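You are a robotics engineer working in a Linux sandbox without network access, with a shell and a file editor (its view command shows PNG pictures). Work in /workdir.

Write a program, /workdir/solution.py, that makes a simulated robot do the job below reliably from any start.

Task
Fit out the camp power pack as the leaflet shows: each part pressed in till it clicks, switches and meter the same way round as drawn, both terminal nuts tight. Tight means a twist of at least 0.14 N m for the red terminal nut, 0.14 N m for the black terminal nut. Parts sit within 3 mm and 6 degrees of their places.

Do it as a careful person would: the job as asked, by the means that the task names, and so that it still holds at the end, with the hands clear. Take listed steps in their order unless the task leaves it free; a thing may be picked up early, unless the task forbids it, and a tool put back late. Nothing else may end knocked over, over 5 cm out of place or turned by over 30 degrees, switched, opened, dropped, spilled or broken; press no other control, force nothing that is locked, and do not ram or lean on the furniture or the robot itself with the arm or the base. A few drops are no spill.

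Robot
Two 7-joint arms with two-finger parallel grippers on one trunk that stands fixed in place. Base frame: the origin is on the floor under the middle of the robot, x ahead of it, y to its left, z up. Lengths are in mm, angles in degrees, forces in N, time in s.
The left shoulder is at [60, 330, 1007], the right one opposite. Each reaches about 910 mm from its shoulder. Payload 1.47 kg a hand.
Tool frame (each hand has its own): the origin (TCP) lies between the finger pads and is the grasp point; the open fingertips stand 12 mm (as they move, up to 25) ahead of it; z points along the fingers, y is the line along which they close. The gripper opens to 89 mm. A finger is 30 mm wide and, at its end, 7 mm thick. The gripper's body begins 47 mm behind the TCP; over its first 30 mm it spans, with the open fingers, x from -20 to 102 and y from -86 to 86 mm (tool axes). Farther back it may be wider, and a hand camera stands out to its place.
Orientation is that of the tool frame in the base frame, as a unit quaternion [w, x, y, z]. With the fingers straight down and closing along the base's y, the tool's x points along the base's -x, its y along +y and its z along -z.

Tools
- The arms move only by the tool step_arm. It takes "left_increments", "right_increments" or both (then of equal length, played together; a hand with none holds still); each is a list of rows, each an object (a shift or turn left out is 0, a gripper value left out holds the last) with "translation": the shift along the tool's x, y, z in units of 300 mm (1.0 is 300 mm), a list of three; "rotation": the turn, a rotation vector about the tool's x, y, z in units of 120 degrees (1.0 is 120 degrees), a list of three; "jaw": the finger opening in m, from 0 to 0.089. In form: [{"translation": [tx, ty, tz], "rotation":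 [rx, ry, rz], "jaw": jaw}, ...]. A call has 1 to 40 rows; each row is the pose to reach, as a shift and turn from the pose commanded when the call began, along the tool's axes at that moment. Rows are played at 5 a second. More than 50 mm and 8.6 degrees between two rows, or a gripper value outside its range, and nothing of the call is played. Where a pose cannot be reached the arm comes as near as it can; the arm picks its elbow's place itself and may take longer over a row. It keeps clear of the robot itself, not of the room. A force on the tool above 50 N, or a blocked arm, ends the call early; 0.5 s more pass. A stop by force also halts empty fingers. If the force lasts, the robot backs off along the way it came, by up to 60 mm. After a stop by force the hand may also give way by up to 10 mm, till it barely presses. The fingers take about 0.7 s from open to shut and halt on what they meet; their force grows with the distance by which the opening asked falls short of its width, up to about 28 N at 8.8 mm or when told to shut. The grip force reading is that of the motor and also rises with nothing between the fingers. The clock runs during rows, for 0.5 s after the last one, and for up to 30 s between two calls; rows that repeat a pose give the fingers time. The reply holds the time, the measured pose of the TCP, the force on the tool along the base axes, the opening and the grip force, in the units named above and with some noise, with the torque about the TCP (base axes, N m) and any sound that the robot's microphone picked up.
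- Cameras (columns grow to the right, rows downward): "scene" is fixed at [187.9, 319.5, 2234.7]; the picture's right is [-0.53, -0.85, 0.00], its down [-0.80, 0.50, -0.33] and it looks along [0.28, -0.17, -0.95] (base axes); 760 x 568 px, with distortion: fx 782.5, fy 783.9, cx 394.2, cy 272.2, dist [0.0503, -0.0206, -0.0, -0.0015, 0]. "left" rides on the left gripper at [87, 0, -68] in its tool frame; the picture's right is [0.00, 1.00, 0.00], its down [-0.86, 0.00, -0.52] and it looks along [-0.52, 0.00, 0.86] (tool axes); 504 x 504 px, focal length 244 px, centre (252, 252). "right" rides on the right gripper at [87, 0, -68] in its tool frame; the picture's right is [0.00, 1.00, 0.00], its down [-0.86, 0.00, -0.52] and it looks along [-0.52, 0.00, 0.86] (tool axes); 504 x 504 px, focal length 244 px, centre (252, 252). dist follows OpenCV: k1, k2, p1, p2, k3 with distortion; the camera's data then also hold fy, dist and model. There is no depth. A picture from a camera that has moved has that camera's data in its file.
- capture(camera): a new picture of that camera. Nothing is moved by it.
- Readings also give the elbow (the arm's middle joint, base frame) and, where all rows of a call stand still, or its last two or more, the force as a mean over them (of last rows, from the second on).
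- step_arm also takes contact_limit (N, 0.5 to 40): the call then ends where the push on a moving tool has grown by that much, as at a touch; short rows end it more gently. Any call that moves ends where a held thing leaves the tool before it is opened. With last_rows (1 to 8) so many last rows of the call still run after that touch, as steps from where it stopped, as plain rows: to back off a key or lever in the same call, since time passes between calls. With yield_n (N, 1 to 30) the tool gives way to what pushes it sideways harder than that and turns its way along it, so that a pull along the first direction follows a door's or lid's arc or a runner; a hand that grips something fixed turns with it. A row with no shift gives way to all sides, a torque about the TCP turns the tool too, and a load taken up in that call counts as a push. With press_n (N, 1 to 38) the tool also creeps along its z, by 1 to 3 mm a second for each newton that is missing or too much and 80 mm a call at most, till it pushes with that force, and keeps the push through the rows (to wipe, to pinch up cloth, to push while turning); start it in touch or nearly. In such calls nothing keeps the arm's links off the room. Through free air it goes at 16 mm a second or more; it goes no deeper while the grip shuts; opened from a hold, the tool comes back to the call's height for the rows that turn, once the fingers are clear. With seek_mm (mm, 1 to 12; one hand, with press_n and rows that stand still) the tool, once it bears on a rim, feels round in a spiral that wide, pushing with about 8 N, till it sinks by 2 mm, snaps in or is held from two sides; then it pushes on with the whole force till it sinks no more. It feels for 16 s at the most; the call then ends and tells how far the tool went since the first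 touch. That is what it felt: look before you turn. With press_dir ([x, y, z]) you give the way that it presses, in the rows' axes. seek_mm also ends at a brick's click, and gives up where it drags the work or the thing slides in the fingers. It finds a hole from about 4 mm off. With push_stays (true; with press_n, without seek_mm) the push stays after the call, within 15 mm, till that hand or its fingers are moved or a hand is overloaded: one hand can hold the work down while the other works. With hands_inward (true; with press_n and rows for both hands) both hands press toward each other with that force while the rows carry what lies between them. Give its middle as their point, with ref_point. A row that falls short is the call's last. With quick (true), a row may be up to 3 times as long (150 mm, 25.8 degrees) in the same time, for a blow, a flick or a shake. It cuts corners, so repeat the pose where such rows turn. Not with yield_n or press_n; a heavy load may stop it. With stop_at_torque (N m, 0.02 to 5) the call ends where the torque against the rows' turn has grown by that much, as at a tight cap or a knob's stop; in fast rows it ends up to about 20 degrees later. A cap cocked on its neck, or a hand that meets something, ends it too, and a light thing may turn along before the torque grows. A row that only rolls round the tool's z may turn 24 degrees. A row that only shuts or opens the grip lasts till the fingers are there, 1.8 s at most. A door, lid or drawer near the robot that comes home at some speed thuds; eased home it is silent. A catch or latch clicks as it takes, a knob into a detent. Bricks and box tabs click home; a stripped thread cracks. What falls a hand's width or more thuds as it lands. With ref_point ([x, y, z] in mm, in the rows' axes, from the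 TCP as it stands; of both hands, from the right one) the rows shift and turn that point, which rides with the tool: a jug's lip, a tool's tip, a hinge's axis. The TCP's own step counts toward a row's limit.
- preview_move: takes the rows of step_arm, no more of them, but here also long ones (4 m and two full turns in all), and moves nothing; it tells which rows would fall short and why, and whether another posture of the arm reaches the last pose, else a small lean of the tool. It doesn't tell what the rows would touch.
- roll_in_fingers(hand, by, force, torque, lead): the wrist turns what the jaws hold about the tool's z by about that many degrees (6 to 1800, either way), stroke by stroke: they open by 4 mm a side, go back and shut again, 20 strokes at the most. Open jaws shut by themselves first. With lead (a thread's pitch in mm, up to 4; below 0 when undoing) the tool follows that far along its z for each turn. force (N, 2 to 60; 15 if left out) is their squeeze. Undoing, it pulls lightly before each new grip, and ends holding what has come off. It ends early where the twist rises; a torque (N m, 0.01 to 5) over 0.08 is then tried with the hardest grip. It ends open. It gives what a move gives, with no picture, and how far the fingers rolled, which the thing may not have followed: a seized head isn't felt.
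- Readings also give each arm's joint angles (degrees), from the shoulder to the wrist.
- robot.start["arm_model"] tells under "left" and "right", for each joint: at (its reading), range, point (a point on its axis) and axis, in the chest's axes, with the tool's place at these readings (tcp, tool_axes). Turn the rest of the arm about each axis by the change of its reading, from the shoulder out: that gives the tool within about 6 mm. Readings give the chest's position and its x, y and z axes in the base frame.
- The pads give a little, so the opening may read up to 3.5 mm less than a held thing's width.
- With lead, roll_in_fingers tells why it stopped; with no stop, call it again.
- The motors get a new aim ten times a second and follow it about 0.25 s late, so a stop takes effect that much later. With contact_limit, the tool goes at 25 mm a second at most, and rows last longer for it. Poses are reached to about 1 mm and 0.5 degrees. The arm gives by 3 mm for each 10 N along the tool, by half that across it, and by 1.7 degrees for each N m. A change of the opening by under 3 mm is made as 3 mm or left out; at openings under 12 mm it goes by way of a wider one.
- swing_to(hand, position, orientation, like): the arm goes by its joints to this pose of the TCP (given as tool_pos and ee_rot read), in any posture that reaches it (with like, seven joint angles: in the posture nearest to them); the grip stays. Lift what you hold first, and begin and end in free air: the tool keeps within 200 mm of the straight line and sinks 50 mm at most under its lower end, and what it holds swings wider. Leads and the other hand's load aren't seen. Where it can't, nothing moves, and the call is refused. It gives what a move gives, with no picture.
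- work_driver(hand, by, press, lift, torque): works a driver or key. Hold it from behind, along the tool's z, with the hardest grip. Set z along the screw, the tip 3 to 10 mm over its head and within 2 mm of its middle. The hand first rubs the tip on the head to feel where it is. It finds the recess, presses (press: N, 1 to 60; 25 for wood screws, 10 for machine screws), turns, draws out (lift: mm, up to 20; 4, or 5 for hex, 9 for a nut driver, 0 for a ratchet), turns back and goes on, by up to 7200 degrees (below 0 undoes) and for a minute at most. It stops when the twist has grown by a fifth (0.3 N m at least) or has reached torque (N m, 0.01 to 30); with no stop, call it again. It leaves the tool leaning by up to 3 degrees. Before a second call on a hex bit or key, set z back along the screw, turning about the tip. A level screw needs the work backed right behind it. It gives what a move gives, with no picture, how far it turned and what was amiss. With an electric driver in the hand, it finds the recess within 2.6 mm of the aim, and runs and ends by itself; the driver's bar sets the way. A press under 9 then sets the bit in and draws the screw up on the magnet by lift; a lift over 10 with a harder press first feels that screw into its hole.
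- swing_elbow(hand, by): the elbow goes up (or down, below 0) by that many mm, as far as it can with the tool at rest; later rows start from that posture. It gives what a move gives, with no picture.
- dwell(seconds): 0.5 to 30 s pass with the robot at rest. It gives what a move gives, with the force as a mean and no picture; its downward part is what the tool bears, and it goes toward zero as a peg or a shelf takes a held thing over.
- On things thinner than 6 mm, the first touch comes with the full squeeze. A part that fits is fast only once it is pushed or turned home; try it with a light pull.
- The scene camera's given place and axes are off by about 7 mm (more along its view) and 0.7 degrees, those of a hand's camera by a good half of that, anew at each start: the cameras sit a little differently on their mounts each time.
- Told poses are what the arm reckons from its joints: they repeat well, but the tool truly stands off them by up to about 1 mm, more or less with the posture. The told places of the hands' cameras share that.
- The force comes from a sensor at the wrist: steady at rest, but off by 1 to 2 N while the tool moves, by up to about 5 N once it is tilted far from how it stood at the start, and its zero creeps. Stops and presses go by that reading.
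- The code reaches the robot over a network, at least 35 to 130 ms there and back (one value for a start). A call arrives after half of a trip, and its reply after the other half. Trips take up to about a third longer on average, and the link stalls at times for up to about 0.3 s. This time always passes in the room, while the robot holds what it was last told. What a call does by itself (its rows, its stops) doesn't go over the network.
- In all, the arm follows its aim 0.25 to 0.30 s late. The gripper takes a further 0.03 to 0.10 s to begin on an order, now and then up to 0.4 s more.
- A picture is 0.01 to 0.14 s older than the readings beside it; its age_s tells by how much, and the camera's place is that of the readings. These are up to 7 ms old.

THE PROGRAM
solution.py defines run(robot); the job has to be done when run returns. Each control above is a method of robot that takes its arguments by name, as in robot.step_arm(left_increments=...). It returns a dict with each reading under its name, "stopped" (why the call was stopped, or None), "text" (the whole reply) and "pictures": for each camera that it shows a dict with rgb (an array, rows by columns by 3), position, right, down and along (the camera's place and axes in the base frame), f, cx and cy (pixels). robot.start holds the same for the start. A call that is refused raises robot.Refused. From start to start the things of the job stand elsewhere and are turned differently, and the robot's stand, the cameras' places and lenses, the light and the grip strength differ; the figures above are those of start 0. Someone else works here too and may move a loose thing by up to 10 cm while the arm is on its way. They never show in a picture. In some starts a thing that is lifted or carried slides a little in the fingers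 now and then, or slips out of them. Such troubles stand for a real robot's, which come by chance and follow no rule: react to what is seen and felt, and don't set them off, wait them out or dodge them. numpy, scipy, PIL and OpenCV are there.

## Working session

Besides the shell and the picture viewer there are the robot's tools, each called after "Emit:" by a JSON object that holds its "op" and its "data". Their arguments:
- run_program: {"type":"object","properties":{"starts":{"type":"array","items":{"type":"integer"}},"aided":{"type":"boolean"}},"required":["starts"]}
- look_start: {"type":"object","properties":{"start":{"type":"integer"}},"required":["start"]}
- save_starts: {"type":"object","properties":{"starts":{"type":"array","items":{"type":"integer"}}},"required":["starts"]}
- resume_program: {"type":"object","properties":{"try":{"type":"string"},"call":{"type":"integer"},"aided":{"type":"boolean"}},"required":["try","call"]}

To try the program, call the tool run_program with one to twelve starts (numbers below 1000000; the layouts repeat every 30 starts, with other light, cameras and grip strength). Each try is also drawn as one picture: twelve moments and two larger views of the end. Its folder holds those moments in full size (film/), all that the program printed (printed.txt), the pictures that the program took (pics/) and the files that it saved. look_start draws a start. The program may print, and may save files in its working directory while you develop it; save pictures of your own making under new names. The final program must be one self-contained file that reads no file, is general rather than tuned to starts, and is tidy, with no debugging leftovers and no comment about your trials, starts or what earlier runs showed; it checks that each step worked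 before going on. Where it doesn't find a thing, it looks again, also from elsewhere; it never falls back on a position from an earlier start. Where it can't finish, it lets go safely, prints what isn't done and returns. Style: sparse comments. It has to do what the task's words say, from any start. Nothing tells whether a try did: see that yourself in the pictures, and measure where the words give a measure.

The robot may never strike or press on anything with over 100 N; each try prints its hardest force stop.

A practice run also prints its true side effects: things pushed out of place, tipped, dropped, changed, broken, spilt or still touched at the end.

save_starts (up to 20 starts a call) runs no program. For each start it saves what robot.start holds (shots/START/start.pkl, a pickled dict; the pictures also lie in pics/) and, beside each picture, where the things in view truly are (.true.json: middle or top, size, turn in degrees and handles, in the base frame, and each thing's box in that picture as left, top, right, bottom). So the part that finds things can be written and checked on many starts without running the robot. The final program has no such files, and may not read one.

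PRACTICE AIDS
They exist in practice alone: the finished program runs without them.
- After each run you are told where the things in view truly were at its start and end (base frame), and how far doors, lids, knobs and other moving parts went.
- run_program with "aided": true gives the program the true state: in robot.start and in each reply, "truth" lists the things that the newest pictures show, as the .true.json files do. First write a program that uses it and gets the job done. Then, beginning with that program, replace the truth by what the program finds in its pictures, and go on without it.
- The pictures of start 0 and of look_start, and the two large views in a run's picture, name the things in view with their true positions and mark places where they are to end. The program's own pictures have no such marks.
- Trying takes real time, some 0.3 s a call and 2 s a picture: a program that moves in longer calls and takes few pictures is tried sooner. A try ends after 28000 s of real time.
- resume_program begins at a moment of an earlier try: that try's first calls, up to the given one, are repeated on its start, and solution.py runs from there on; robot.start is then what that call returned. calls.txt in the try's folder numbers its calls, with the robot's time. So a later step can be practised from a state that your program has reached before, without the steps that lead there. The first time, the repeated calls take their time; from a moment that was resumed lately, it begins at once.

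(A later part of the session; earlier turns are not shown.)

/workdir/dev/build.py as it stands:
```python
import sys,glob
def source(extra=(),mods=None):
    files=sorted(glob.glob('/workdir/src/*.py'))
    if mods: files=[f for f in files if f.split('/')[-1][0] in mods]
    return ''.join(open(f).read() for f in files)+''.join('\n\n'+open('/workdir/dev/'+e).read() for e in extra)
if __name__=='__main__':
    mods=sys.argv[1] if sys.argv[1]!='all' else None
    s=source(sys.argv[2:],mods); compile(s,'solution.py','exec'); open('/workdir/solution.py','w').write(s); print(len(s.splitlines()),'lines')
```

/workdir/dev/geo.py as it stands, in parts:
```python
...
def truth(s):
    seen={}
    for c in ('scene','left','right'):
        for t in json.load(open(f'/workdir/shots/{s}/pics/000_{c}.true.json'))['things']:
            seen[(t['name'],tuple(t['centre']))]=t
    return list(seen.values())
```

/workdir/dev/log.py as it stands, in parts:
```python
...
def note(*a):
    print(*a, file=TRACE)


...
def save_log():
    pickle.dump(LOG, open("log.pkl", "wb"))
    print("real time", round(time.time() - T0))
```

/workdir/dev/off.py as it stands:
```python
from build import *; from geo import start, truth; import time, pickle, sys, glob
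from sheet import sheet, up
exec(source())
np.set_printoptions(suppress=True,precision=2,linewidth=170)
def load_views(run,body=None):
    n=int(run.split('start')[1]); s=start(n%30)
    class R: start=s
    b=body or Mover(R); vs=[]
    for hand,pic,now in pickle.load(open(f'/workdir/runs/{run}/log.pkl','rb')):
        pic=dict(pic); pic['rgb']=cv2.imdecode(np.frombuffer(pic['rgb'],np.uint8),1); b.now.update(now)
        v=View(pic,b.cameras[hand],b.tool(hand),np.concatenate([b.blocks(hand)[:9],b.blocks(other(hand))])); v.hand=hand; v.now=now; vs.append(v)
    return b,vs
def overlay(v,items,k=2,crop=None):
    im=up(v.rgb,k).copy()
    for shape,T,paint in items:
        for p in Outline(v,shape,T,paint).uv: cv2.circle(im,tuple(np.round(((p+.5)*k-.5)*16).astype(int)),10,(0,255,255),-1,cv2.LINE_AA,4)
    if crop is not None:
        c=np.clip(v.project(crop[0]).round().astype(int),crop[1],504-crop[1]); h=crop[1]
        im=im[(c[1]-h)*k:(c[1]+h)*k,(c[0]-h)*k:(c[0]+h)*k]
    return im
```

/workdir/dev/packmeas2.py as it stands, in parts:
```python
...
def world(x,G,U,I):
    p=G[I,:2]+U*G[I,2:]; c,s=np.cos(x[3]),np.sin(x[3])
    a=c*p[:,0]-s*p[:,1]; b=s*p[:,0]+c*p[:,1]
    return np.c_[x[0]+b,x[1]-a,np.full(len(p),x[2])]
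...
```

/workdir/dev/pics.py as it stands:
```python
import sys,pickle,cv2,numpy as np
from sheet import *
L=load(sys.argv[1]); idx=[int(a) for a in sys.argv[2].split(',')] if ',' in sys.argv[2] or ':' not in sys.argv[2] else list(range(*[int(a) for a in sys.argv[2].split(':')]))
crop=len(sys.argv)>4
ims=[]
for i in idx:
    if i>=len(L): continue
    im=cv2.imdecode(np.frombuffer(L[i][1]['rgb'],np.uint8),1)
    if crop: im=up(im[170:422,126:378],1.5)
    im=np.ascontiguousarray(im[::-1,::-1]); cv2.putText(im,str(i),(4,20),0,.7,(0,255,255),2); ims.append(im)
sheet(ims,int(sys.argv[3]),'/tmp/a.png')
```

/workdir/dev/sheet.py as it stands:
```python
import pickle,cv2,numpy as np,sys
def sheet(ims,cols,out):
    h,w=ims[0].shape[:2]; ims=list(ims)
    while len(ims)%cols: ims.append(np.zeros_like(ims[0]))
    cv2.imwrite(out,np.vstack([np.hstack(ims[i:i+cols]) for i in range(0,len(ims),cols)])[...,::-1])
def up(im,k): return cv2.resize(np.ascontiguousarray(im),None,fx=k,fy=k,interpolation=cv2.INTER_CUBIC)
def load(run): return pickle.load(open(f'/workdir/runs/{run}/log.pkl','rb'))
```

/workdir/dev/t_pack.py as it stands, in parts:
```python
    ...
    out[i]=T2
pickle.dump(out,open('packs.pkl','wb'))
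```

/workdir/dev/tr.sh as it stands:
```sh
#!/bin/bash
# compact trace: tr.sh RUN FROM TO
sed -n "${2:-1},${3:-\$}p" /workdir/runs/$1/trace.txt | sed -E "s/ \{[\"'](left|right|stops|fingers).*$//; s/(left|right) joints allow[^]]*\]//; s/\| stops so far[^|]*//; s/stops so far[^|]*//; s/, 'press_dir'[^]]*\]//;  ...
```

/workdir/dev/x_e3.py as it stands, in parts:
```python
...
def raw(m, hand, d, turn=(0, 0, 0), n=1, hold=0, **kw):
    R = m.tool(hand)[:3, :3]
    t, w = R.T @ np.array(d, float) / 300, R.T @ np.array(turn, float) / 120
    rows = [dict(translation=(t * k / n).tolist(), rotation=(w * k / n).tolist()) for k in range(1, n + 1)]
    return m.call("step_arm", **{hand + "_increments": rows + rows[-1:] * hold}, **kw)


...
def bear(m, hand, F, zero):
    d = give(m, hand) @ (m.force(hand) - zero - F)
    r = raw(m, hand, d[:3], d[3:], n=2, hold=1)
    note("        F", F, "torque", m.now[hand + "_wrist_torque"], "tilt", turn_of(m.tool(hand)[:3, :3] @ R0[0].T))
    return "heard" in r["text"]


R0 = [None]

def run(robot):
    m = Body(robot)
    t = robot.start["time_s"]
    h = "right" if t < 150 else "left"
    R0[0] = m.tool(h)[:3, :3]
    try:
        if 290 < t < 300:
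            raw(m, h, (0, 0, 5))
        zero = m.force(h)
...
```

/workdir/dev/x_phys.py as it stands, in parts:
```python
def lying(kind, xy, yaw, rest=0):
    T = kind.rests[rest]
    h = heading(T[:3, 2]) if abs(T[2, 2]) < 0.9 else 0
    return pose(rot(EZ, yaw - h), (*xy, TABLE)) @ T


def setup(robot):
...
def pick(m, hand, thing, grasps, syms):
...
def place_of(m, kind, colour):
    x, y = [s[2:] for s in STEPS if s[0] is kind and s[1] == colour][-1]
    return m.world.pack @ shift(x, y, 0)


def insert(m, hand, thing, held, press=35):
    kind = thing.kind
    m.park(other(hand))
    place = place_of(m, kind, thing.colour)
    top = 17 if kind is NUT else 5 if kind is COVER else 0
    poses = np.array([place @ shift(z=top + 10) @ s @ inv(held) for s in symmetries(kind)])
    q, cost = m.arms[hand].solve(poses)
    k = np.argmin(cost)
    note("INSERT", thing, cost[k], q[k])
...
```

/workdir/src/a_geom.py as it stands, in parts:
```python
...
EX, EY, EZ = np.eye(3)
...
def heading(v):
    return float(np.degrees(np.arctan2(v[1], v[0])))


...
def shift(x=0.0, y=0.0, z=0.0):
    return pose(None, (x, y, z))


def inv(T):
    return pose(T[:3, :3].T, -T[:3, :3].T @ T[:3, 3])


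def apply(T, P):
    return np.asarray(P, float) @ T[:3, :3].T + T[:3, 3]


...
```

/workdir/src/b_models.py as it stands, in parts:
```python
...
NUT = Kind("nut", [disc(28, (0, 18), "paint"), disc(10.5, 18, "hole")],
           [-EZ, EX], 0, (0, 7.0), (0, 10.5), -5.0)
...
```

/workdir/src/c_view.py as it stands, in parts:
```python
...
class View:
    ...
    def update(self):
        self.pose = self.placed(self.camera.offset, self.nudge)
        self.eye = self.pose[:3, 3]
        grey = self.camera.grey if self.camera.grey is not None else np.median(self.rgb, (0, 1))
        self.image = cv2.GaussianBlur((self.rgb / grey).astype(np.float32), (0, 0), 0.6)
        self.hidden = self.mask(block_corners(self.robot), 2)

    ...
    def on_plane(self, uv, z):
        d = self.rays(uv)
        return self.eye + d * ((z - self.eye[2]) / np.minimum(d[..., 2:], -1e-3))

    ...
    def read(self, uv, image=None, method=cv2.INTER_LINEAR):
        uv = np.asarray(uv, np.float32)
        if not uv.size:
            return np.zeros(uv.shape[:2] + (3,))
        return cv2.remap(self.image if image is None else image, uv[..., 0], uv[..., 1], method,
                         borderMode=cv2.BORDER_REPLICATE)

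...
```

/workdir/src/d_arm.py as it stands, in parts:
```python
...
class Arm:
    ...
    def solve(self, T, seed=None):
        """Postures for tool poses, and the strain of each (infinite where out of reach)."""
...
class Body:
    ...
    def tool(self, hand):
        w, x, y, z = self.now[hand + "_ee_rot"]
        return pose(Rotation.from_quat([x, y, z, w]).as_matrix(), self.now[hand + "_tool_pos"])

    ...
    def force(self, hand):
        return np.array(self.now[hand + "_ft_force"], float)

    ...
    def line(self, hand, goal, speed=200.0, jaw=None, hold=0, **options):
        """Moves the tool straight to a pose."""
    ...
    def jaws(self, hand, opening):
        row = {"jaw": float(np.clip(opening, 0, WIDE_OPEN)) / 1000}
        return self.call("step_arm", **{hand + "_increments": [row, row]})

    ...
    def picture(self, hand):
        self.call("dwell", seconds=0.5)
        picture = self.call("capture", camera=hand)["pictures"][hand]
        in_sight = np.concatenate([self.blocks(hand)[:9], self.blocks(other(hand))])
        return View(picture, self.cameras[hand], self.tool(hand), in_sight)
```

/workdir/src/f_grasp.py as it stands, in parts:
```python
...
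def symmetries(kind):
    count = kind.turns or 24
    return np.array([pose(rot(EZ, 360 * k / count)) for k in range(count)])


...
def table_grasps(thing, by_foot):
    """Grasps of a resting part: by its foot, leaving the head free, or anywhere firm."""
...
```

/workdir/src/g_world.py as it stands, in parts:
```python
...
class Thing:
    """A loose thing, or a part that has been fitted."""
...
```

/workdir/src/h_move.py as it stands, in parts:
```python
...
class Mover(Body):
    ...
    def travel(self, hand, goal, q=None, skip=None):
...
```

View /tmp/a.png

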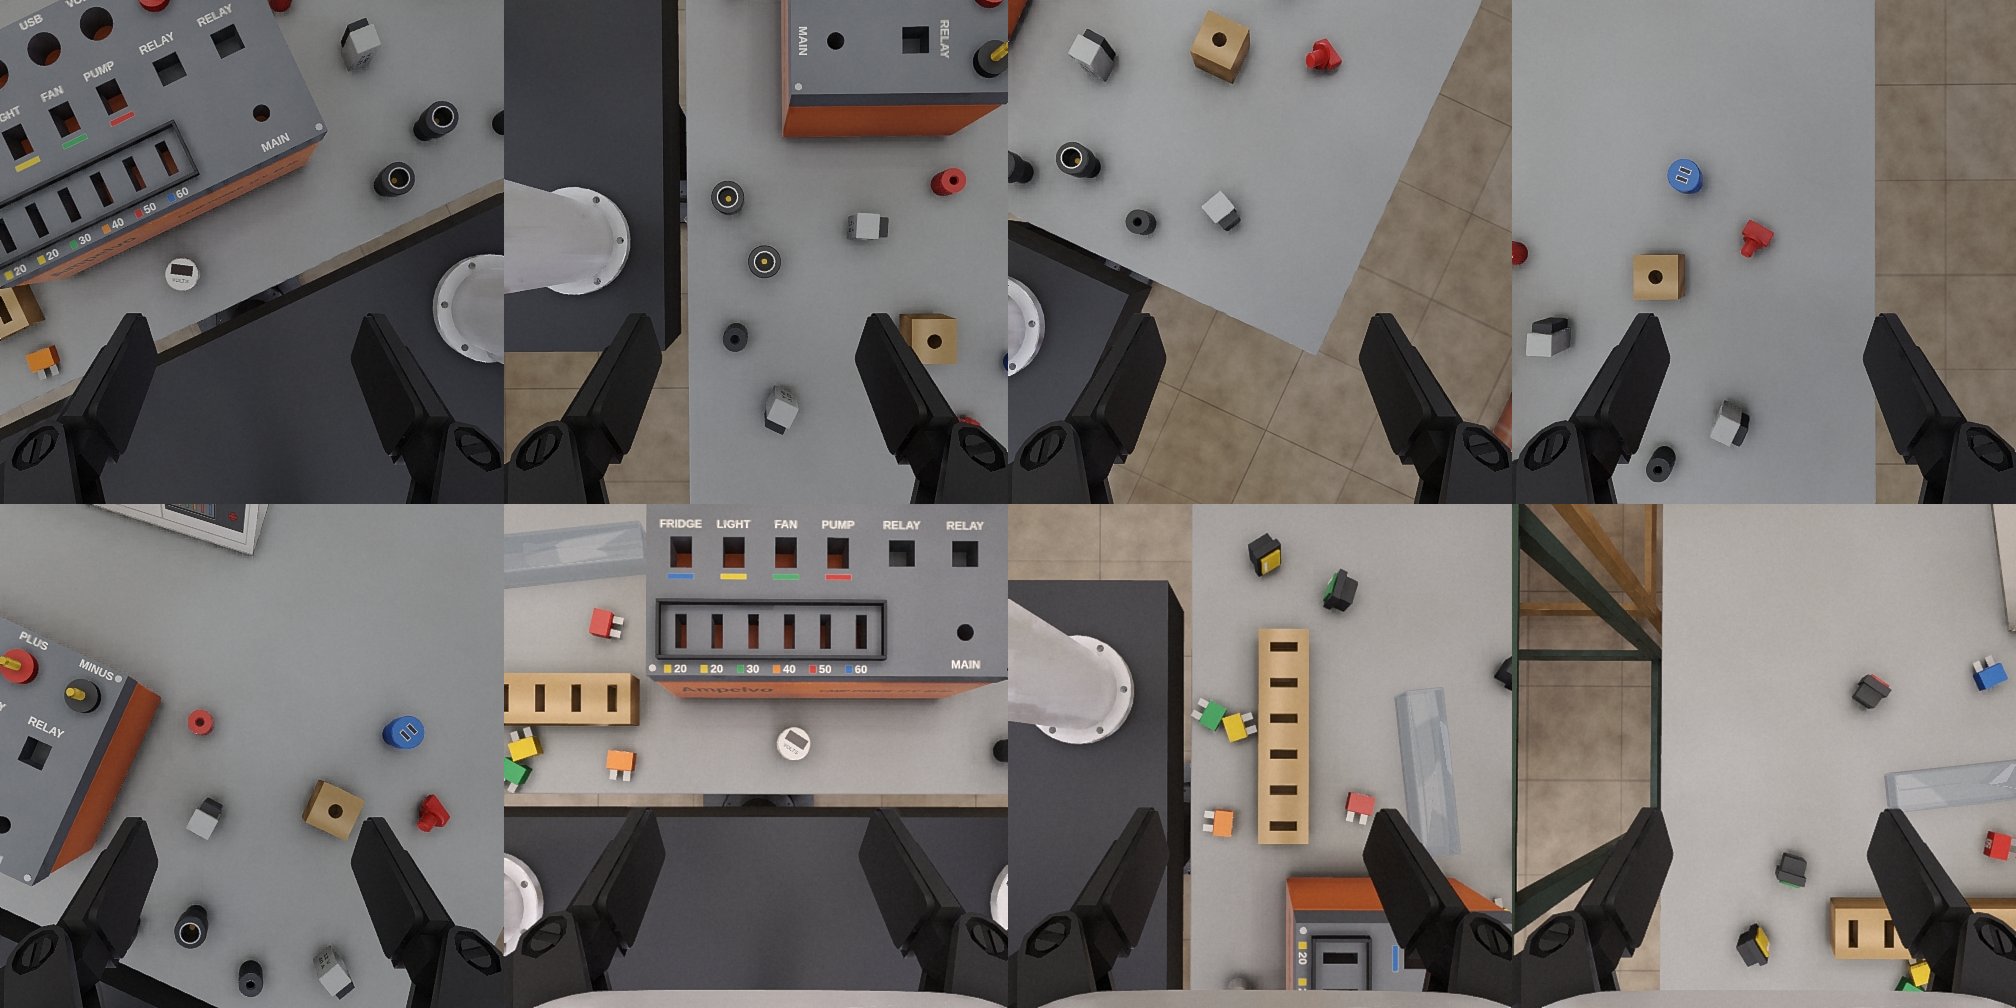

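```bash
cd /workdir/dev && cat > /tmp/c.py <<'EOF'
import sys; sys.path.insert(0,'/workdir/dev')
from off import *
b,vs=load_views('008_start1')
b.cameras["right"].offset = np.array([-.8258, -3.7159, 4.7645, -.0021, -.0032, -.0009])
vs[8].update(); print(vs[8].on_plane(np.array([201,217.]),758))
EOF
python /tmp/c.py
python - <<'EOF'
s=open('/workdir/dev/x_phys.py').read()
s=s[:s.index('def insert(')]
e=open('/workdir/dev/x_e3.py').read()
e=e[:e.index('def run(')]
open('/workdir/dev/x_base.py','w').write(s+e)
EOF
cat > x_e4.py <<'EOF'
def run(robot):
    m, P = setup(robot)
    h = "right"
    try:
        t = Thing(NUT, "red", lying(NUT, (NX, NY), 0))
        m.world.things.append(t)
        g, held = pick(m, h, t, [g for g in table_grasps(t, False) if g.lean == 0], [np.eye(4)])
        place = place_of(m, NUT, "red")
        poses = np.array([place @ shift(z=27) @ s @ inv(held) for s in symmetries(NUT)])
        q, cost = m.arms[h].solve(poses)
        k = np.argmin(cost + np.abs(q[:, 6] + 60) / 100)
        m.travel(h, poses[k], skip=t)
        v = m.picture(h)
        place = place @ symmetries(NUT)[k] @ shift(0, 0, 0)
        place[:3, 3] += (0.6, 0, 0.4)
        depth = lambda: (inv(place) @ m.tool(h) @ held)[:3, 3]
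        m.line(h, place @ shift(z=21) @ inv(held), speed=50)
        zero = m.force(h)
        R0[0] = m.tool(h)[:3, :3]
        raw(m, h, (0, 0, -15), n=4, contact_limit=3)
        note("depth", depth())
        for F in (4, 4):
            bear(m, h, F * EZ, zero)
        note("depth", depth())
        for stroke in range(22):
            for part in range(2):
                r = raw(m, h, (0, 0, 0), (0, 0, -90), n=9, stop_at_torque=0.12)
                note("depth", stroke, depth(), m.now[h + "_wrist_torque"], heading(m.tool(h)[:3, 0]))
                if r["stopped"]:
                    break
            if r["stopped"]:
                break
            bear(m, h, 0 * EZ, zero)
            m.jaws(h, 38)
            if stroke in (0, 5):
                m.picture(h)
            raw(m, h, (0, 0, 0), (0, 0, 180), n=9)
            m.jaws(h, 15)
            bear(m, h, 3 * EZ, zero)
        m.picture(h)
        for k in range(10):
            raw(m, h, (0, 0, 0), (0, 0, -3), n=1, hold=2)
            note("depth", depth(), m.now[h + "_wrist_torque"], heading(m.tool(h)[:3, 0]))
        m.jaws(h, 45)
        raw(m, h, (0, 0, 30))
        m.picture(h)
    finally:
        save_log()
EOF
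```

```text
[ 497.78 -267.02  758.  ]
```

```bash
cd /workdir && sed -i 's/(NX, NY)/(498, -267)/' dev/x_e4.py && python dev/build.py all log.py x_base.py x_e4.py
```

```text
1141 lines
```

Emit:
{"op": "run_program", "data": {"starts": [1]}}

```text
start 1: the program ran to its end; ended at 184 s after 121 calls; force stops 0; side effects: none; picture: runs/017_start1/film.png
truly, at the start (base frame, mm): yellow blade fuse middle [552.0, 67.0, 744.0], turned 102.0 degrees; yellow blade fuse middle [250.0, 288.0, 744.0], turned 18.0 degrees; green blade fuse middle [212.0, 303.0, 744.0], turned 151.0 degrees; orange blade fuse middle [224.0, 174.0, 744.0], turned 174.0 degrees; red blade fuse middle [391.0, 191.0, 744.0], turned -102.0 degrees; blue blade fuse middle [599.0, 209.0, 744.0], turned 25.0 degrees; blue switch module middle [595.0, 132.0, 751.0], turned 161.0 degrees; yellow switch module middle [278.0, 487.0, 751.0], turned 122.0 degrees; green switch module middle [366.0, 443.0, 751.0], turned -17.0 degrees; red switch module middle [573.0, 352.0, 751.0], turned 146.0 degrees; lighter outlet middle [283.0, -355.0, 754.0], turned 106.0 degrees; lighter outlet middle [243.0, -285.0, 754.0], turned -127.0 degrees; usb outlet middle [582.0, -478.0, 754.0], turned 68.0 degrees; volt meter middle [250.0, -26.0, 754.0], turned -122.0 degrees; grey relay middle [401.0, -317.0, 754.0], turned -4.0 degrees; grey relay middle [299.0, -527.0, 754.0], turned -116.0 degrees
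truly, at the end (base frame, mm): yellow blade fuse middle [552.0, 67.0, 744.0], turned 102.0 degrees; yellow blade fuse middle [250.0, 288.0, 744.0], turned 18.0 degrees; green blade fuse middle [212.0, 303.0, 744.0], turned 151.0 degrees; orange blade fuse middle [224.0, 174.0, 744.0], turned 174.0 degrees; red blade fuse middle [391.0, 191.0, 744.0], turned -102.0 degrees; blue blade fuse middle [599.0, 209.0, 744.0], turned 25.0 degrees; blue switch module middle [595.0, 132.0, 751.0], turned 161.0 degrees; yellow switch module middle [278.0, 487.0, 751.0], turned 122.0 degrees; green switch module middle [366.0, 443.0, 751.0], turned -17.0 degrees; red switch module middle [573.0, 352.0, 751.0], turned 146.0 degrees; lighter outlet middle [283.0, -355.0, 754.0], turned 106.0 degrees; lighter outlet middle [243.0, -285.0, 754.0], turned -127.0 degrees; usb outlet middle [582.0, -478.0, 754.0], turned 68.0 degrees; volt meter middle [250.0, -26.0, 754.0], turned -122.0 degrees; grey relay middle [401.0, -317.0, 754.0], turned -4.0 degrees; grey relay middle [299.0, -527.0, 754.0], turned -116.0 degrees
real time 251
```

```bash
cd /workdir && dev/tr.sh 017_start1 | cut -c1-150 | grep -v "^F " | head -120
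```

```text
1 [4|4] swing l  p=[249.3, 610.2, 1059.7] f=[-0.3, 0.0, 0.3] o=88.7/0.1  
PICK red nut 0 258.000000000162 0.129516153522516 [  8.2   15.94  -0.   134.61  -0.    29.44 -51.8 ]
2 [5|4]  r  p=[421.0, -192.1, 1040.0] f=[0.2, 0.2, 0.0] o=88.7/0.1  
3 [7|6] swing r  p=[498.2, -267.2, 882.2] f=[0.0, -0.2, 0.1] o=88.7/0.0  
4 [8|7]  r  p=[498.2, -266.9, 837.8] f=[-0.1, -0.1, 0.3] o=88.7/0.0  
6 picture #0 right
refined (1.601839068445536, 0.13351118987011099) 0.6669968384680109
7 [11|10]  r  p=[497.3, -265.9, 791.6] f=[-0.1, -0.2, -0.1] o=42.4/0.0  
8 [11|11]  r  p=[497.5, -264.6, 772.8] f=[0.0, -0.1, -0.2] o=42.4/0.0  
9 [12|12]  r {contact_limit: 6} p=[497.0, -266.0, 767.4] f=[0.1, 0.0, -0.1] o=42.4/0.0  
10 [13|13]  r  p=[497.1, -265.9, 767.4] f=[0.1, 0.0, 0.1] o=27.9/28.1  
11 [14|14]  r  p=[497.3, -265.7, 827.0] f=[0.1, -0.1, -0.3] o=27.9/27.5  
13 picture #1 right
in hand [-1.23  0.01  0.75] [-0.02  0.11 -0.  ] 0.7886903510971258
14 [17|17]  r  p=[496.7, -266.0, 910.1] f=[0.0, 0.0, 0.0] o=27.9/28.0  
15 [18|19] swing r  p=[472.3, -123.2, 910.6] f=[0.3, 0.3, 0.0] o=27.9/28.5  
16 [19|20]  r  p=[473.2, -124.3, 879.8] f=[-0.2, -0.2, -0.3] o=27.9/28.0  
18 picture #2 right
19 [21|23]  r  p=[472.5, -124.4, 874.5] f=[0.1, 0.0, -0.2] o=27.9/27.6  
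20 [22|25]  r {contact_limit: 3} p=[473.0, -124.8, 867.1] f=[-0.2, -0.4, -0.2] o=27.9/27.8 TOUCH 
depth [-0.62 -0.52 13.55]
21 [23|26]  r  p=[473.1, -125.3, 864.8] f=[2.9, 0.0, -1.1] o=27.6/27.4  
22 [24|28]  r  p=[473.1, -125.3, 864.8] f=[1.5, -0.9, 3.4] o=27.6/27.7  
depth [-0.9  -0.98 11.25]
23 [27|32]  r {stop_at_torque: 0.12} p=[472.8, -125.3, 864.5] f=[1.2, -1.7, 3.7] o=27.6/28.1  
depth 0 [-1.28  0.55 10.95] [-0.01, 0.0, 0.03] 0.3444491209638536
24 [30|36]  r {stop_at_torque: 0.12} p=[472.7, -124.8, 864.2] f=[-0.1, -0.4, 4.0] o=27.6/28.0  
depth 0 [ 0.14  1.1  10.65] [-0.03, 0.05, 0.02] -89.83752140648755
25 [31|38]  r  p=[472.7, -124.8, 864.3] f=[2.5, 2.5, -1.8] o=27.6/27.7  
26 [32|39]  r  p=[473.2, -125.2, 864.8] f=[0.0, -0.1, 0.1] o=37.6/0.0  
28 picture #3 right
29 [36|43]  r  p=[473.3, -125.8, 864.6] f=[0.2, 0.2, 0.1] o=37.6/0.0  
30 [37|45]  r  p=[472.9, -125.7, 865.4] f=[-0.2, -0.4, 1.8] o=27.6/28.3  
31 [38|47]  r  p=[472.9, -125.7, 865.4] f=[0.2, -0.3, 2.1] o=27.6/28.2  
32 [40|50]  r {stop_at_torque: 0.12} p=[472.1, -125.4, 865.4] f=[-2.6, -1.1, 3.6] o=27.6/28.2  
depth 1 [-1.97  0.77 11.85] [0.05, 0.03, 0.02] 0.3443383240559814
33 [43|54]  r {stop_at_torque: 0.12} p=[472.6, -124.6, 865.0] f=[-0.2, 2.7, 2.4] o=27.6/28.0  
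depth 1 [ 0.15  1.32 11.45] [0.03, 0.02, 0.02] -89.83752140648755
34 [44|56]  r  p=[472.6, -124.5, 865.0] f=[1.2, 1.7, -2.0] o=27.6/27.8  
35 [45|57]  r  p=[472.6, -124.3, 865.8] f=[0.0, 0.0, 0.0] o=37.6/0.1  
36 [48|59]  r  p=[472.7, -123.8, 865.8] f=[0.0, 0.0, -0.1] o=37.6/0.2  
37 [49|60]  r  p=[472.9, -123.9, 865.8] f=[0.9, -0.1, -0.2] o=27.6/27.5  
38 [50|63]  r  p=[472.9, -123.9, 865.8] f=[-0.4, -0.4, 2.4] o=27.6/27.7  
39 [52|67]  r {stop_at_torque: 0.12} p=[474.0, -125.3, 865.6] f=[2.3, -1.6, 2.2] o=27.6/27.6  
depth 2 [-0.25 -0.17 12.05] [0.03, 0.03, 0.02] 0.0
40 [55|71]  r {stop_at_torque: 0.12} p=[472.7, -126.0, 865.3] f=[-0.6, -3.9, 3.8] o=27.6/27.9  
depth 2 [-0.47  0.11 11.75] [0.0, -0.04, 0.02] -90.16139096898353
41 [56|73]  r  p=[472.7, -126.0, 865.3] f=[-2.3, -0.5, 0.0] o=27.6/28.0  
42 [57|74]  r  p=[473.5, -126.2, 866.3] f=[-0.2, -0.1, -0.1] o=37.6/0.1  
43 [60|76]  r  p=[473.4, -126.6, 866.5] f=[0.5, -0.2, -0.2] o=37.6/0.0  
44 [61|78]  r  p=[473.1, -126.5, 866.7] f=[-1.6, -2.2, 0.7] o=27.6/27.5  
45 [62|80]  r  p=[473.1, -126.6, 866.6] f=[1.0, 0.8, 2.7] o=27.6/28.0  
46 [64|84]  r {stop_at_torque: 0.12} p=[471.5, -125.2, 866.1] f=[-3.9, 1.6, 4.2] o=27.6/28.1  
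depth 3 [-2.43  1.4  12.56] [-0.02, 0.06, 0.03] 0.23157994279868144
47 [67|88]  r {stop_at_torque: 0.12} p=[472.6, -123.8, 865.9] f=[1.0, 5.6, 0.2] o=27.6/28.5  
depth 3 [ 0.75  2.13 12.36] [0.06, 0.14, 0.02] -89.34826367322253
48 [68|89]  r  p=[472.7, -123.7, 865.9] f=[-0.4, 2.2, 2.2] o=27.6/28.0  
49 [69|90]  r  p=[472.6, -124.0, 865.6] f=[0.0, -0.1, 0.1] o=37.6/0.1  
50 [72|92]  r  p=[473.0, -124.3, 865.4] f=[-0.1, -0.2, -0.1] o=37.6/0.1  
51 [73|94]  r  p=[473.2, -124.5, 865.6] f=[0.9, 0.0, 0.1] o=27.6/27.6  
52 [74|96]  r  p=[473.2, -124.5, 865.6] f=[2.5, -0.1, 1.6] o=27.6/27.9  
53 [76|99]  r {stop_at_torque: 0.12} p=[473.5, -125.5, 865.1] f=[2.4, -1.8, 1.7] o=27.6/27.9  
depth 4 [-0.99  0.22 11.57] [0.01, -0.15, 0.03] 0.004812782901601676
54 [79|103]  r {stop_at_torque: 0.12} p=[472.4, -125.6, 864.8] f=[-0.6, -2.1, 3.5] o=27.6/28.0  
depth 4 [-0.22  0.75 11.27] [0.01, -0.07, 0.02] -89.83224809101999
55 [81|107]  r  p=[472.4, -125.6, 864.8] f=[1.3, 0.6, -2.5] o=27.6/27.9  
56 [83|109]  r  p=[473.1, -125.2, 865.8] f=[0.1, -0.1, 0.1] o=37.6/0.0  
57 [85|111]  r  p=[473.2, -125.6, 865.8] f=[-0.1, -0.2, -0.5] o=37.6/0.0  
58 [86|112]  r  p=[473.3, -125.6, 865.9] f=[1.6, 0.2, 0.1] o=27.6/28.1  
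59 [87|113]  r  p=[473.3, -125.6, 865.8] f=[-0.3, -0.4, 2.6] o=27.6/27.8  
60 [90|117]  r {stop_at_torque: 0.12} p=[472.5, -125.2, 865.6] f=[-2.6, -1.3, 3.3] o=27.6/28.1  
depth 5 [-1.58  0.97 12.06] [0.02, 0.0, 0.03] 0.23283852124715287
61 [92|121]  r {stop_at_torque: 0.12} p=[472.4, -124.6, 865.3] f=[-2.2, 0.2, 3.2] o=27.6/27.8  
depth 5 [ 0.24  1.55 11.76] [-0.01, -0.02, 0.03] -89.83351161008372
62 [94|123]  r  p=[472.4, -124.6, 865.3] f=[1.4, 0.8, -2.8] o=27.6/27.8  
63 [96|125]  r  p=[472.5, -124.6, 866.2] f=[-0.1, 0.0, 0.0] o=37.6/0.1  
65 picture #4 right
66 [100|128]  r  p=[472.6, -125.1, 866.6] f=[0.0, 0.0, -0.1] o=37.6/0.1  
67 [101|130]  r  p=[473.2, -125.3, 866.7] f=[2.2, -0.2, 0.1] o=27.6/27.5  
68 [102|132]  r  p=[473.2, -125.3, 866.7] f=[0.0, -0.6, 2.6] o=27.6/28.0  
69 [104|135]  r {stop_at_torque: 0.12} p=[472.7, -125.3, 866.3] f=[-2.1, -1.1, 3.3] o=27.6/28.0  
depth 6 [-1.49  0.73 12.76] [0.03, -0.01, 0.03] 0.3469706718461893
70 [107|139]  r {stop_at_torque: 0.12} p=[472.5, -124.9, 866.2] f=[-2.0, 0.7, 3.3] o=27.6/28.1  
depth 6 [ 0.11  1.28 12.66] [0.03, -0.04, 0.03] -89.83431064462926
71 [108|142]  r  p=[472.4, -124.9, 866.3] f=[1.4, 1.1, -2.5] o=27.6/28.1  
72 [110|143]  r  p=[472.9, -124.6, 866.7] f=[-0.1, -0.1, 0.1] o=37.6/0.0  
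73 [113|145]  r  p=[473.2, -124.1, 866.0] f=[0.1, 0.0, -0.2] o=37.6/0.1  
74 [114|147]  r  p=[472.9, -124.1, 867.5] f=[-0.1, -0.1, 0.0] o=27.6/28.4  
75 [115|149]  r  p=[472.8, -124.1, 867.5] f=[1.5, 1.6, 2.7] o=27.6/28.0  
76 [118|153]  r {stop_at_torque: 0.12} p=[473.4, -125.5, 867.1] f=[3.1, 0.9, 2.1] o=27.6/28.4  
depth 7 [-1.11  0.22 13.57] [-0.03, -0.12, 0.03] 0.23330805790210096
77 [120|157]  r {stop_at_torque: 0.12} p=[472.5, -125.8, 866.6] f=[0.2, -1.2, 3.8] o=27.6/28.2  
depth 7 [-0.44  0.42 13.06] [0.0, -0.01, 0.02] -89.8360886224409
78 [121|159]  r  p=[472.5, -125.9, 866.6] f=[0.6, -2.2, -0.1] o=27.6/28.4  
79 [122|160]  r  p=[472.6, -124.8, 867.9] f=[-0.1, 0.0, -0.1] o=37.6/0.1  
80 [125|162]  r  p=[472.8, -124.9, 867.7] f=[0.0, -0.1, -0.2] o=37.6/0.1  
81 [126|163]  r  p=[473.0, -125.2, 867.8] f=[0.7, -0.3, -0.1] o=27.6/27.8  
82 [127|165]  r  p=[473.1, -125.2, 867.7] f=[-1.3, -1.1, 4.2] o=27.6/27.7  
83 [130|169]  r {stop_at_torque: 0.12} p=[472.7, -125.3, 867.4] f=[-0.9, -0.4, 2.4] o=27.6/27.5  
depth 8 [-1.49  0.61 13.86] [0.0, 0.0, 0.03] 0.0017188458833426908
84 [132|173]  r {stop_at_torque: 0.12} p=[472.6, -124.8, 866.8] f=[-0.3, 2.6, 2.0] o=27.6/27.8  
depth 8 [ 0.19  1.3  13.26] [0.02, 0.0, 0.01] -89.83516999200587
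85 [133|174]  r  p=[472.6, -124.8, 866.8] f=[-0.5, -2.6, 0.8] o=27.6/27.9  
86 [135|176]  r  p=[472.7, -123.9, 867.0] f=[-0.1, 0.1, -0.2] o=37.6/0.1  
87 [137|179]  r  p=[472.9, -124.4, 867.1] f=[-0.6, -0.1, -0.3] o=37.6/0.0  
88 [138|180]  r  p=[473.1, -124.4, 867.3] f=[1.3, 0.1, 0.0] o=27.6/28.2  
89 [140|181]  r  p=[473.2, -124.4, 867.3] f=[-0.2, -0.6, 2.3] o=27.6/27.9  
90 [142|186]  r {stop_at_torque: 0.12} p=[473.2, -125.1, 866.7] f=[2.1, -2.1, 2.4] o=27.6/28.0  
depth 9 [-1.06  0.6  13.16] [0.03, -0.01, 0.04] -0.2263180573065971
91 [144|191]  r {stop_at_torque: 0.12} p=[472.6, -125.7, 866.4] f=[-0.2, -2.5, 3.3] o=27.6/27.8  
depth 9 [-0.33  0.56 12.86] [0.01, -0.01, 0.0] -90.16001804596662
92 [146|193]  r  p=[472.6, -125.7, 866.4] f=[-1.3, -2.6, 0.0] o=27.6/27.9  
93 [147|194]  r  p=[473.4, -125.1, 867.5] f=[-0.2, 0.1, -0.4] o=37.6/0.0  
94 [149|196]  r  p=[473.8, -125.5, 867.8] f=[0.1, -0.3, -0.2] o=37.6/0.0  
95 [150|197]  r  p=[473.2, -125.4, 867.9] f=[-2.3, -0.1, 0.2] o=27.6/28.0  
96 [152|199]  r  p=[473.1, -125.4, 867.9] f=[-0.1, -0.4, 2.8] o=27.6/28.3  
97 [154|204]  r {stop_at_torque: 0.12} p=[472.4, -125.4, 867.6] f=[0.3, -0.3, 3.2] o=27.2/27.7  
depth 10 [-1.83  0.75 14.06] [0.01, 0.01, 0.02] 0.34651683789817633
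98 [156|209]  r {stop_at_torque: 0.12} p=[472.5, -124.9, 867.3] f=[0.9, 1.4, 3.1] o=27.2/28.1  
depth 10 [ 0.09  1.33 13.76] [-0.01, 0.12, 0.03] -89.83425068008493
```

```bash
cd /workdir && dev/tr.sh 017_start1 | cut -c1-150 | grep -v "^F " | tail -n +121 | grep -v "^depth [0-9]" ; cd dev; python pics.py 017_start1 1,2,3,4,5,6 3 c
```

```text
99 [158|211]  r  p=[472.5, -124.9, 867.3] f=[0.6, 0.5, 0.2] o=27.2/27.6  
100 [159|211]  r  p=[472.7, -124.7, 868.2] f=[0.0, -0.1, -0.2] o=38.4/0.1  
101 [161|213]  r  p=[472.6, -123.8, 867.9] f=[0.2, -0.1, -0.1] o=38.4/0.2  
102 [162|214]  r  p=[472.7, -124.5, 868.3] f=[0.1, 0.2, -0.1] o=27.2/28.0  
103 [163|216]  r  p=[472.7, -124.5, 868.3] f=[0.6, -0.5, 3.2] o=27.2/27.5  
104 [166|220]  r {stop_at_torque: 0.12} p=[473.4, -125.1, 868.0] f=[0.4, -0.2, 3.3] o=27.2/28.0  
105 [168|225]  r {stop_at_torque: 0.12} p=[472.7, -124.7, 867.6] f=[0.6, 0.4, 0.3] o=26.8/27.8 stopped in row 9 (right hand): the torque grew by the a
107 picture #5 right
108 [171|230]  r  p=[472.7, -124.7, 867.6] f=[0.3, -0.2, -0.2] o=26.8/28.1  
depth [ 0.31  1.44 14.06] [0.02, -0.02, 0.17] -90.80765424708372
109 [172|233]  r  p=[472.8, -124.7, 867.6] f=[0.1, -0.1, 0.0] o=26.8/27.9  
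depth [ 0.45  1.3  14.06] [0.03, -0.02, 0.2] -93.80740103237883
110 [173|235]  r  p=[472.8, -124.6, 867.5] f=[0.0, -0.3, 0.0] o=26.8/27.7  
depth [ 0.54  1.36 13.96] [0.04, 0.0, 0.25] -96.4827166141088
111 [174|237]  r  p=[472.8, -124.6, 867.5] f=[0.2, -0.2, -0.1] o=26.8/27.8  
depth [ 0.59  1.28 13.96] [0.04, -0.01, 0.21] -99.49078319064516
112 [175|239]  r  p=[472.8, -124.5, 867.5] f=[0.2, 0.1, -0.3] o=26.4/27.9  
depth [ 0.68  1.33 13.96] [0.02, -0.02, 0.31] -102.498588333764
113 [177|241]  r  p=[472.9, -124.3, 867.5] f=[0.7, 0.3, -0.1] o=26.8/28.3  
depth [ 0.9   1.42 13.96] [0.03, 0.0, 0.49] -105.20249173778758
114 [178|243]  r  p=[473.0, -124.2, 867.5] f=[0.7, 0.0, -0.2] o=27.2/27.9  
depth [ 1.14  1.37 13.96] [0.05, 0.03, 0.45] -108.22793298631548
115 [179|244]  r  p=[472.8, -124.7, 867.5] f=[0.3, -0.3, -0.2] o=27.6/27.8  
depth [ 0.68  1.04 13.96] [0.0, 0.02, 0.44] -111.34594362039778
116 [180|246]  r  p=[472.9, -124.4, 867.5] f=[0.7, 0.2, 0.0] o=27.6/28.0  
depth [ 0.95  1.15 13.96] [0.04, -0.01, 0.37] -114.23742791378109
117 [181|248]  r  p=[473.0, -124.4, 867.5] f=[0.5, -0.1, -0.2] o=27.9/27.6  
depth [ 1.07  1.06 13.96] [0.02, 0.0, 0.33] -117.32256066255944
118 [182|249]  r  p=[473.0, -124.4, 867.5] f=[-0.1, -0.1, -0.2] o=44.8/0.1  
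119 [183|249]  r  p=[472.8, -125.1, 897.6] f=[0.1, -0.2, -0.5] o=44.8/0.0  
121 picture #6 right
```

View /tmp/a.png

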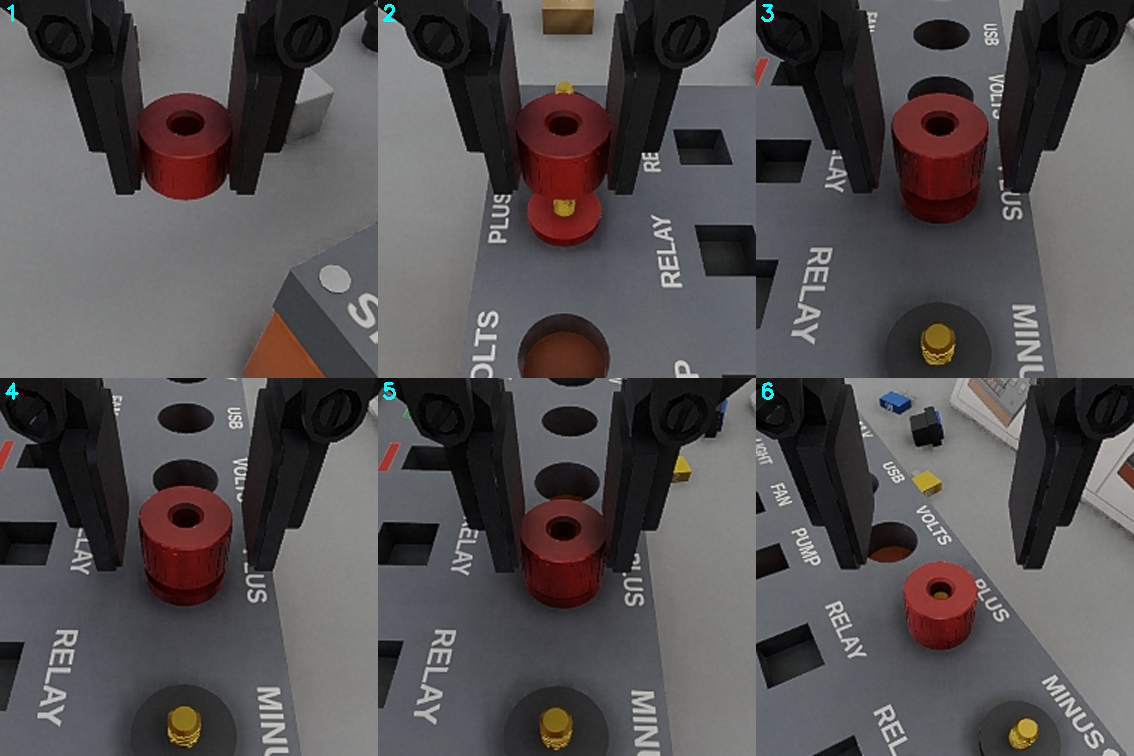

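```bash
cd /workdir/dev && cat > /tmp/c.py <<'EOF'
import sys; sys.path.insert(0,'/workdir/dev')
from off import *
packs=pickle.load(open('packs.pkl','rb'))
print(type(packs), np.shape(packs[0]))
im=np.full((620,1500,3),255,np.uint8)
import collections
names=collections.Counter()
for n in range(30):
    P=packs[n]
    for t in truth(n):
        p=apply(inv(P),t['centre']); names[t['name']]+=1
        c=(255,0,0) if 'fuse' in t['name'] else (0,0,0) if 'switch' in t['name'] else (0,150,0) if 'relay' in t['name'] else (0,0,255)
        cv2.circle(im,(int(750+p[0]),int(350-p[1])),3,c,-1)
cv2.rectangle(im,(590,250),(910,450),(0,0,0),1)
for u in range(-700,701,100): cv2.putText(im,str(u),(735+u,610),0,.4,(0,0,0))
for v in range(-200,301,100): cv2.putText(im,str(v),(5,354-v),0,.4,(0,0,0))
cv2.imwrite('/tmp/a.png',im[...,::-1])
print(names)
print([(n,*packs[n][:2,3].round().astype(int).tolist(),round(heading(packs[n][:3,0]),1)) for n in range(30)])
print(truth(0)[0])
EOF
python /tmp/c.py
```

```text
<class 'dict'> (4, 4)
Counter({'yellow blade fuse': 60, 'lighter outlet': 60, 'grey relay': 60, 'green blade fuse': 30, 'orange blade fuse': 30, 'red blade fuse': 30, 'blue blade fuse': 30, 'blue switch module': 30, 'yellow switch module': 30, 'green switch module': 30, 'red switch module': 30, 'usb outlet': 30, 'volt meter': 30})
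[(0, 652, -3, -90.2), (1, 405, -48, -90.1), (2, 656, 99, -90.0), (3, 552, 3, -89.8), (4, 504, -151, -89.9), (5, 449, 99, -90.1), (6, 513, -50, -89.6), (7, 553, 55, -89.8), (8, 454, -103, -90.2), (9, 602, -50, -90.1), (10, 608, -53, -90.3), (11, 604, -48, -90.0), (12, 607, 48, -90.3), (13, 708, 55, -90.2), (14, 457, -100, -90.0), (15, 704, 45, -89.9), (16, 653, -98, -89.7), (17, 400, -50, -90.0), (18, 557, 100, -90.2), (19, 404, 50, -90.1), (20, 604, 51, -89.7), (21, 458, 200, -90.0), (22, 658, 49, -90.1), (23, 703, -103, -90.3), (24, 656, 1, -89.9), (25, 607, -4, -90.3), (26, 656, 98, -90.0), (27, 654, 1, -90.0), (28, 558, 101, -90.3), (29, 555, 0, -89.6)]
{'name': 'yellow blade fuse', 'centre': [653.0, 446.0, 744.0], 'size': [9.0, 29.0, 34.0], 'yaw': -6.0, 'tilt': 90, 'foot_top_z': [740.0, 749.0], 'box': [497, 285, 504, 298]}
```

View /tmp/a.png

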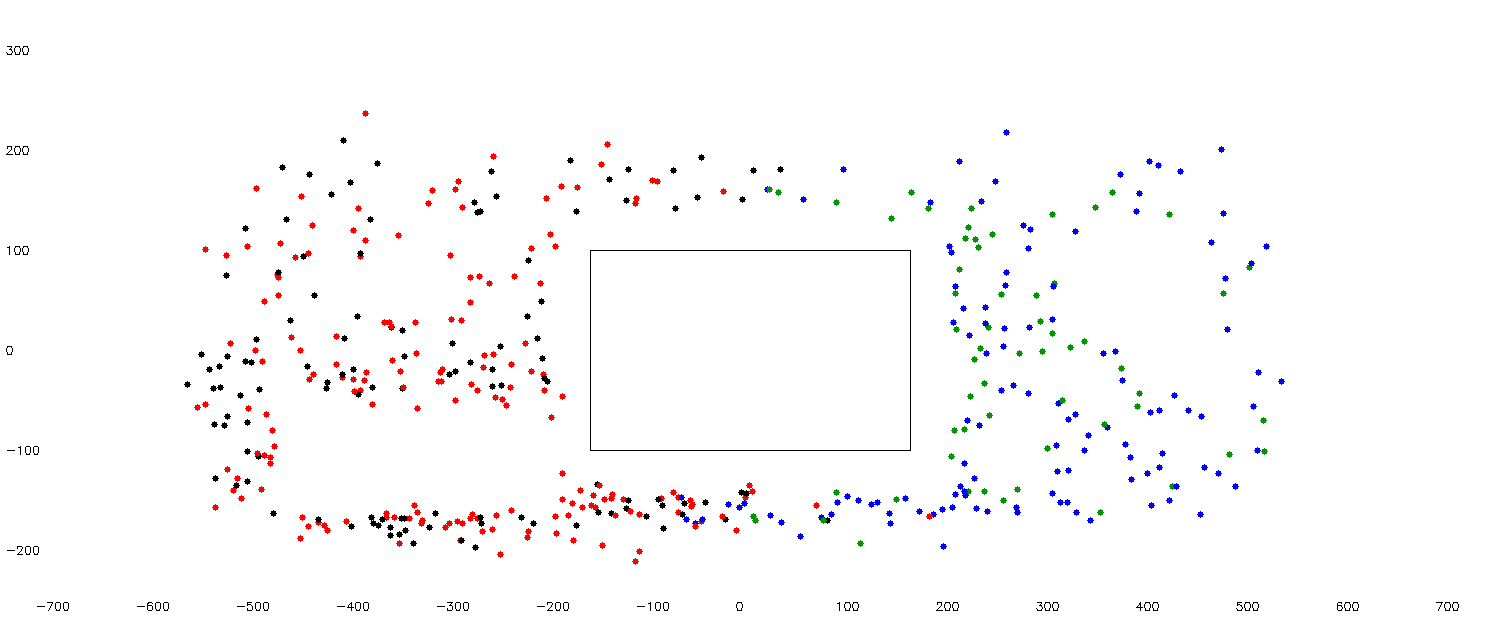

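```bash
cd /workdir/dev && cat > /tmp/c.py <<'EOF'
import sys; sys.path.insert(0,'/workdir/dev')
from off import *
ims=[]
for run,idx in (('008_start1',(0,1,2,3)),('008_start21',(0,1,9,11))):
    b,vs=load_views(run)
    for i in idx: ims.append(vs[i].rgb)
sheet(ims,4,'/tmp/a.png')
EOF
python /tmp/c.py
```

```text
(no output)
```

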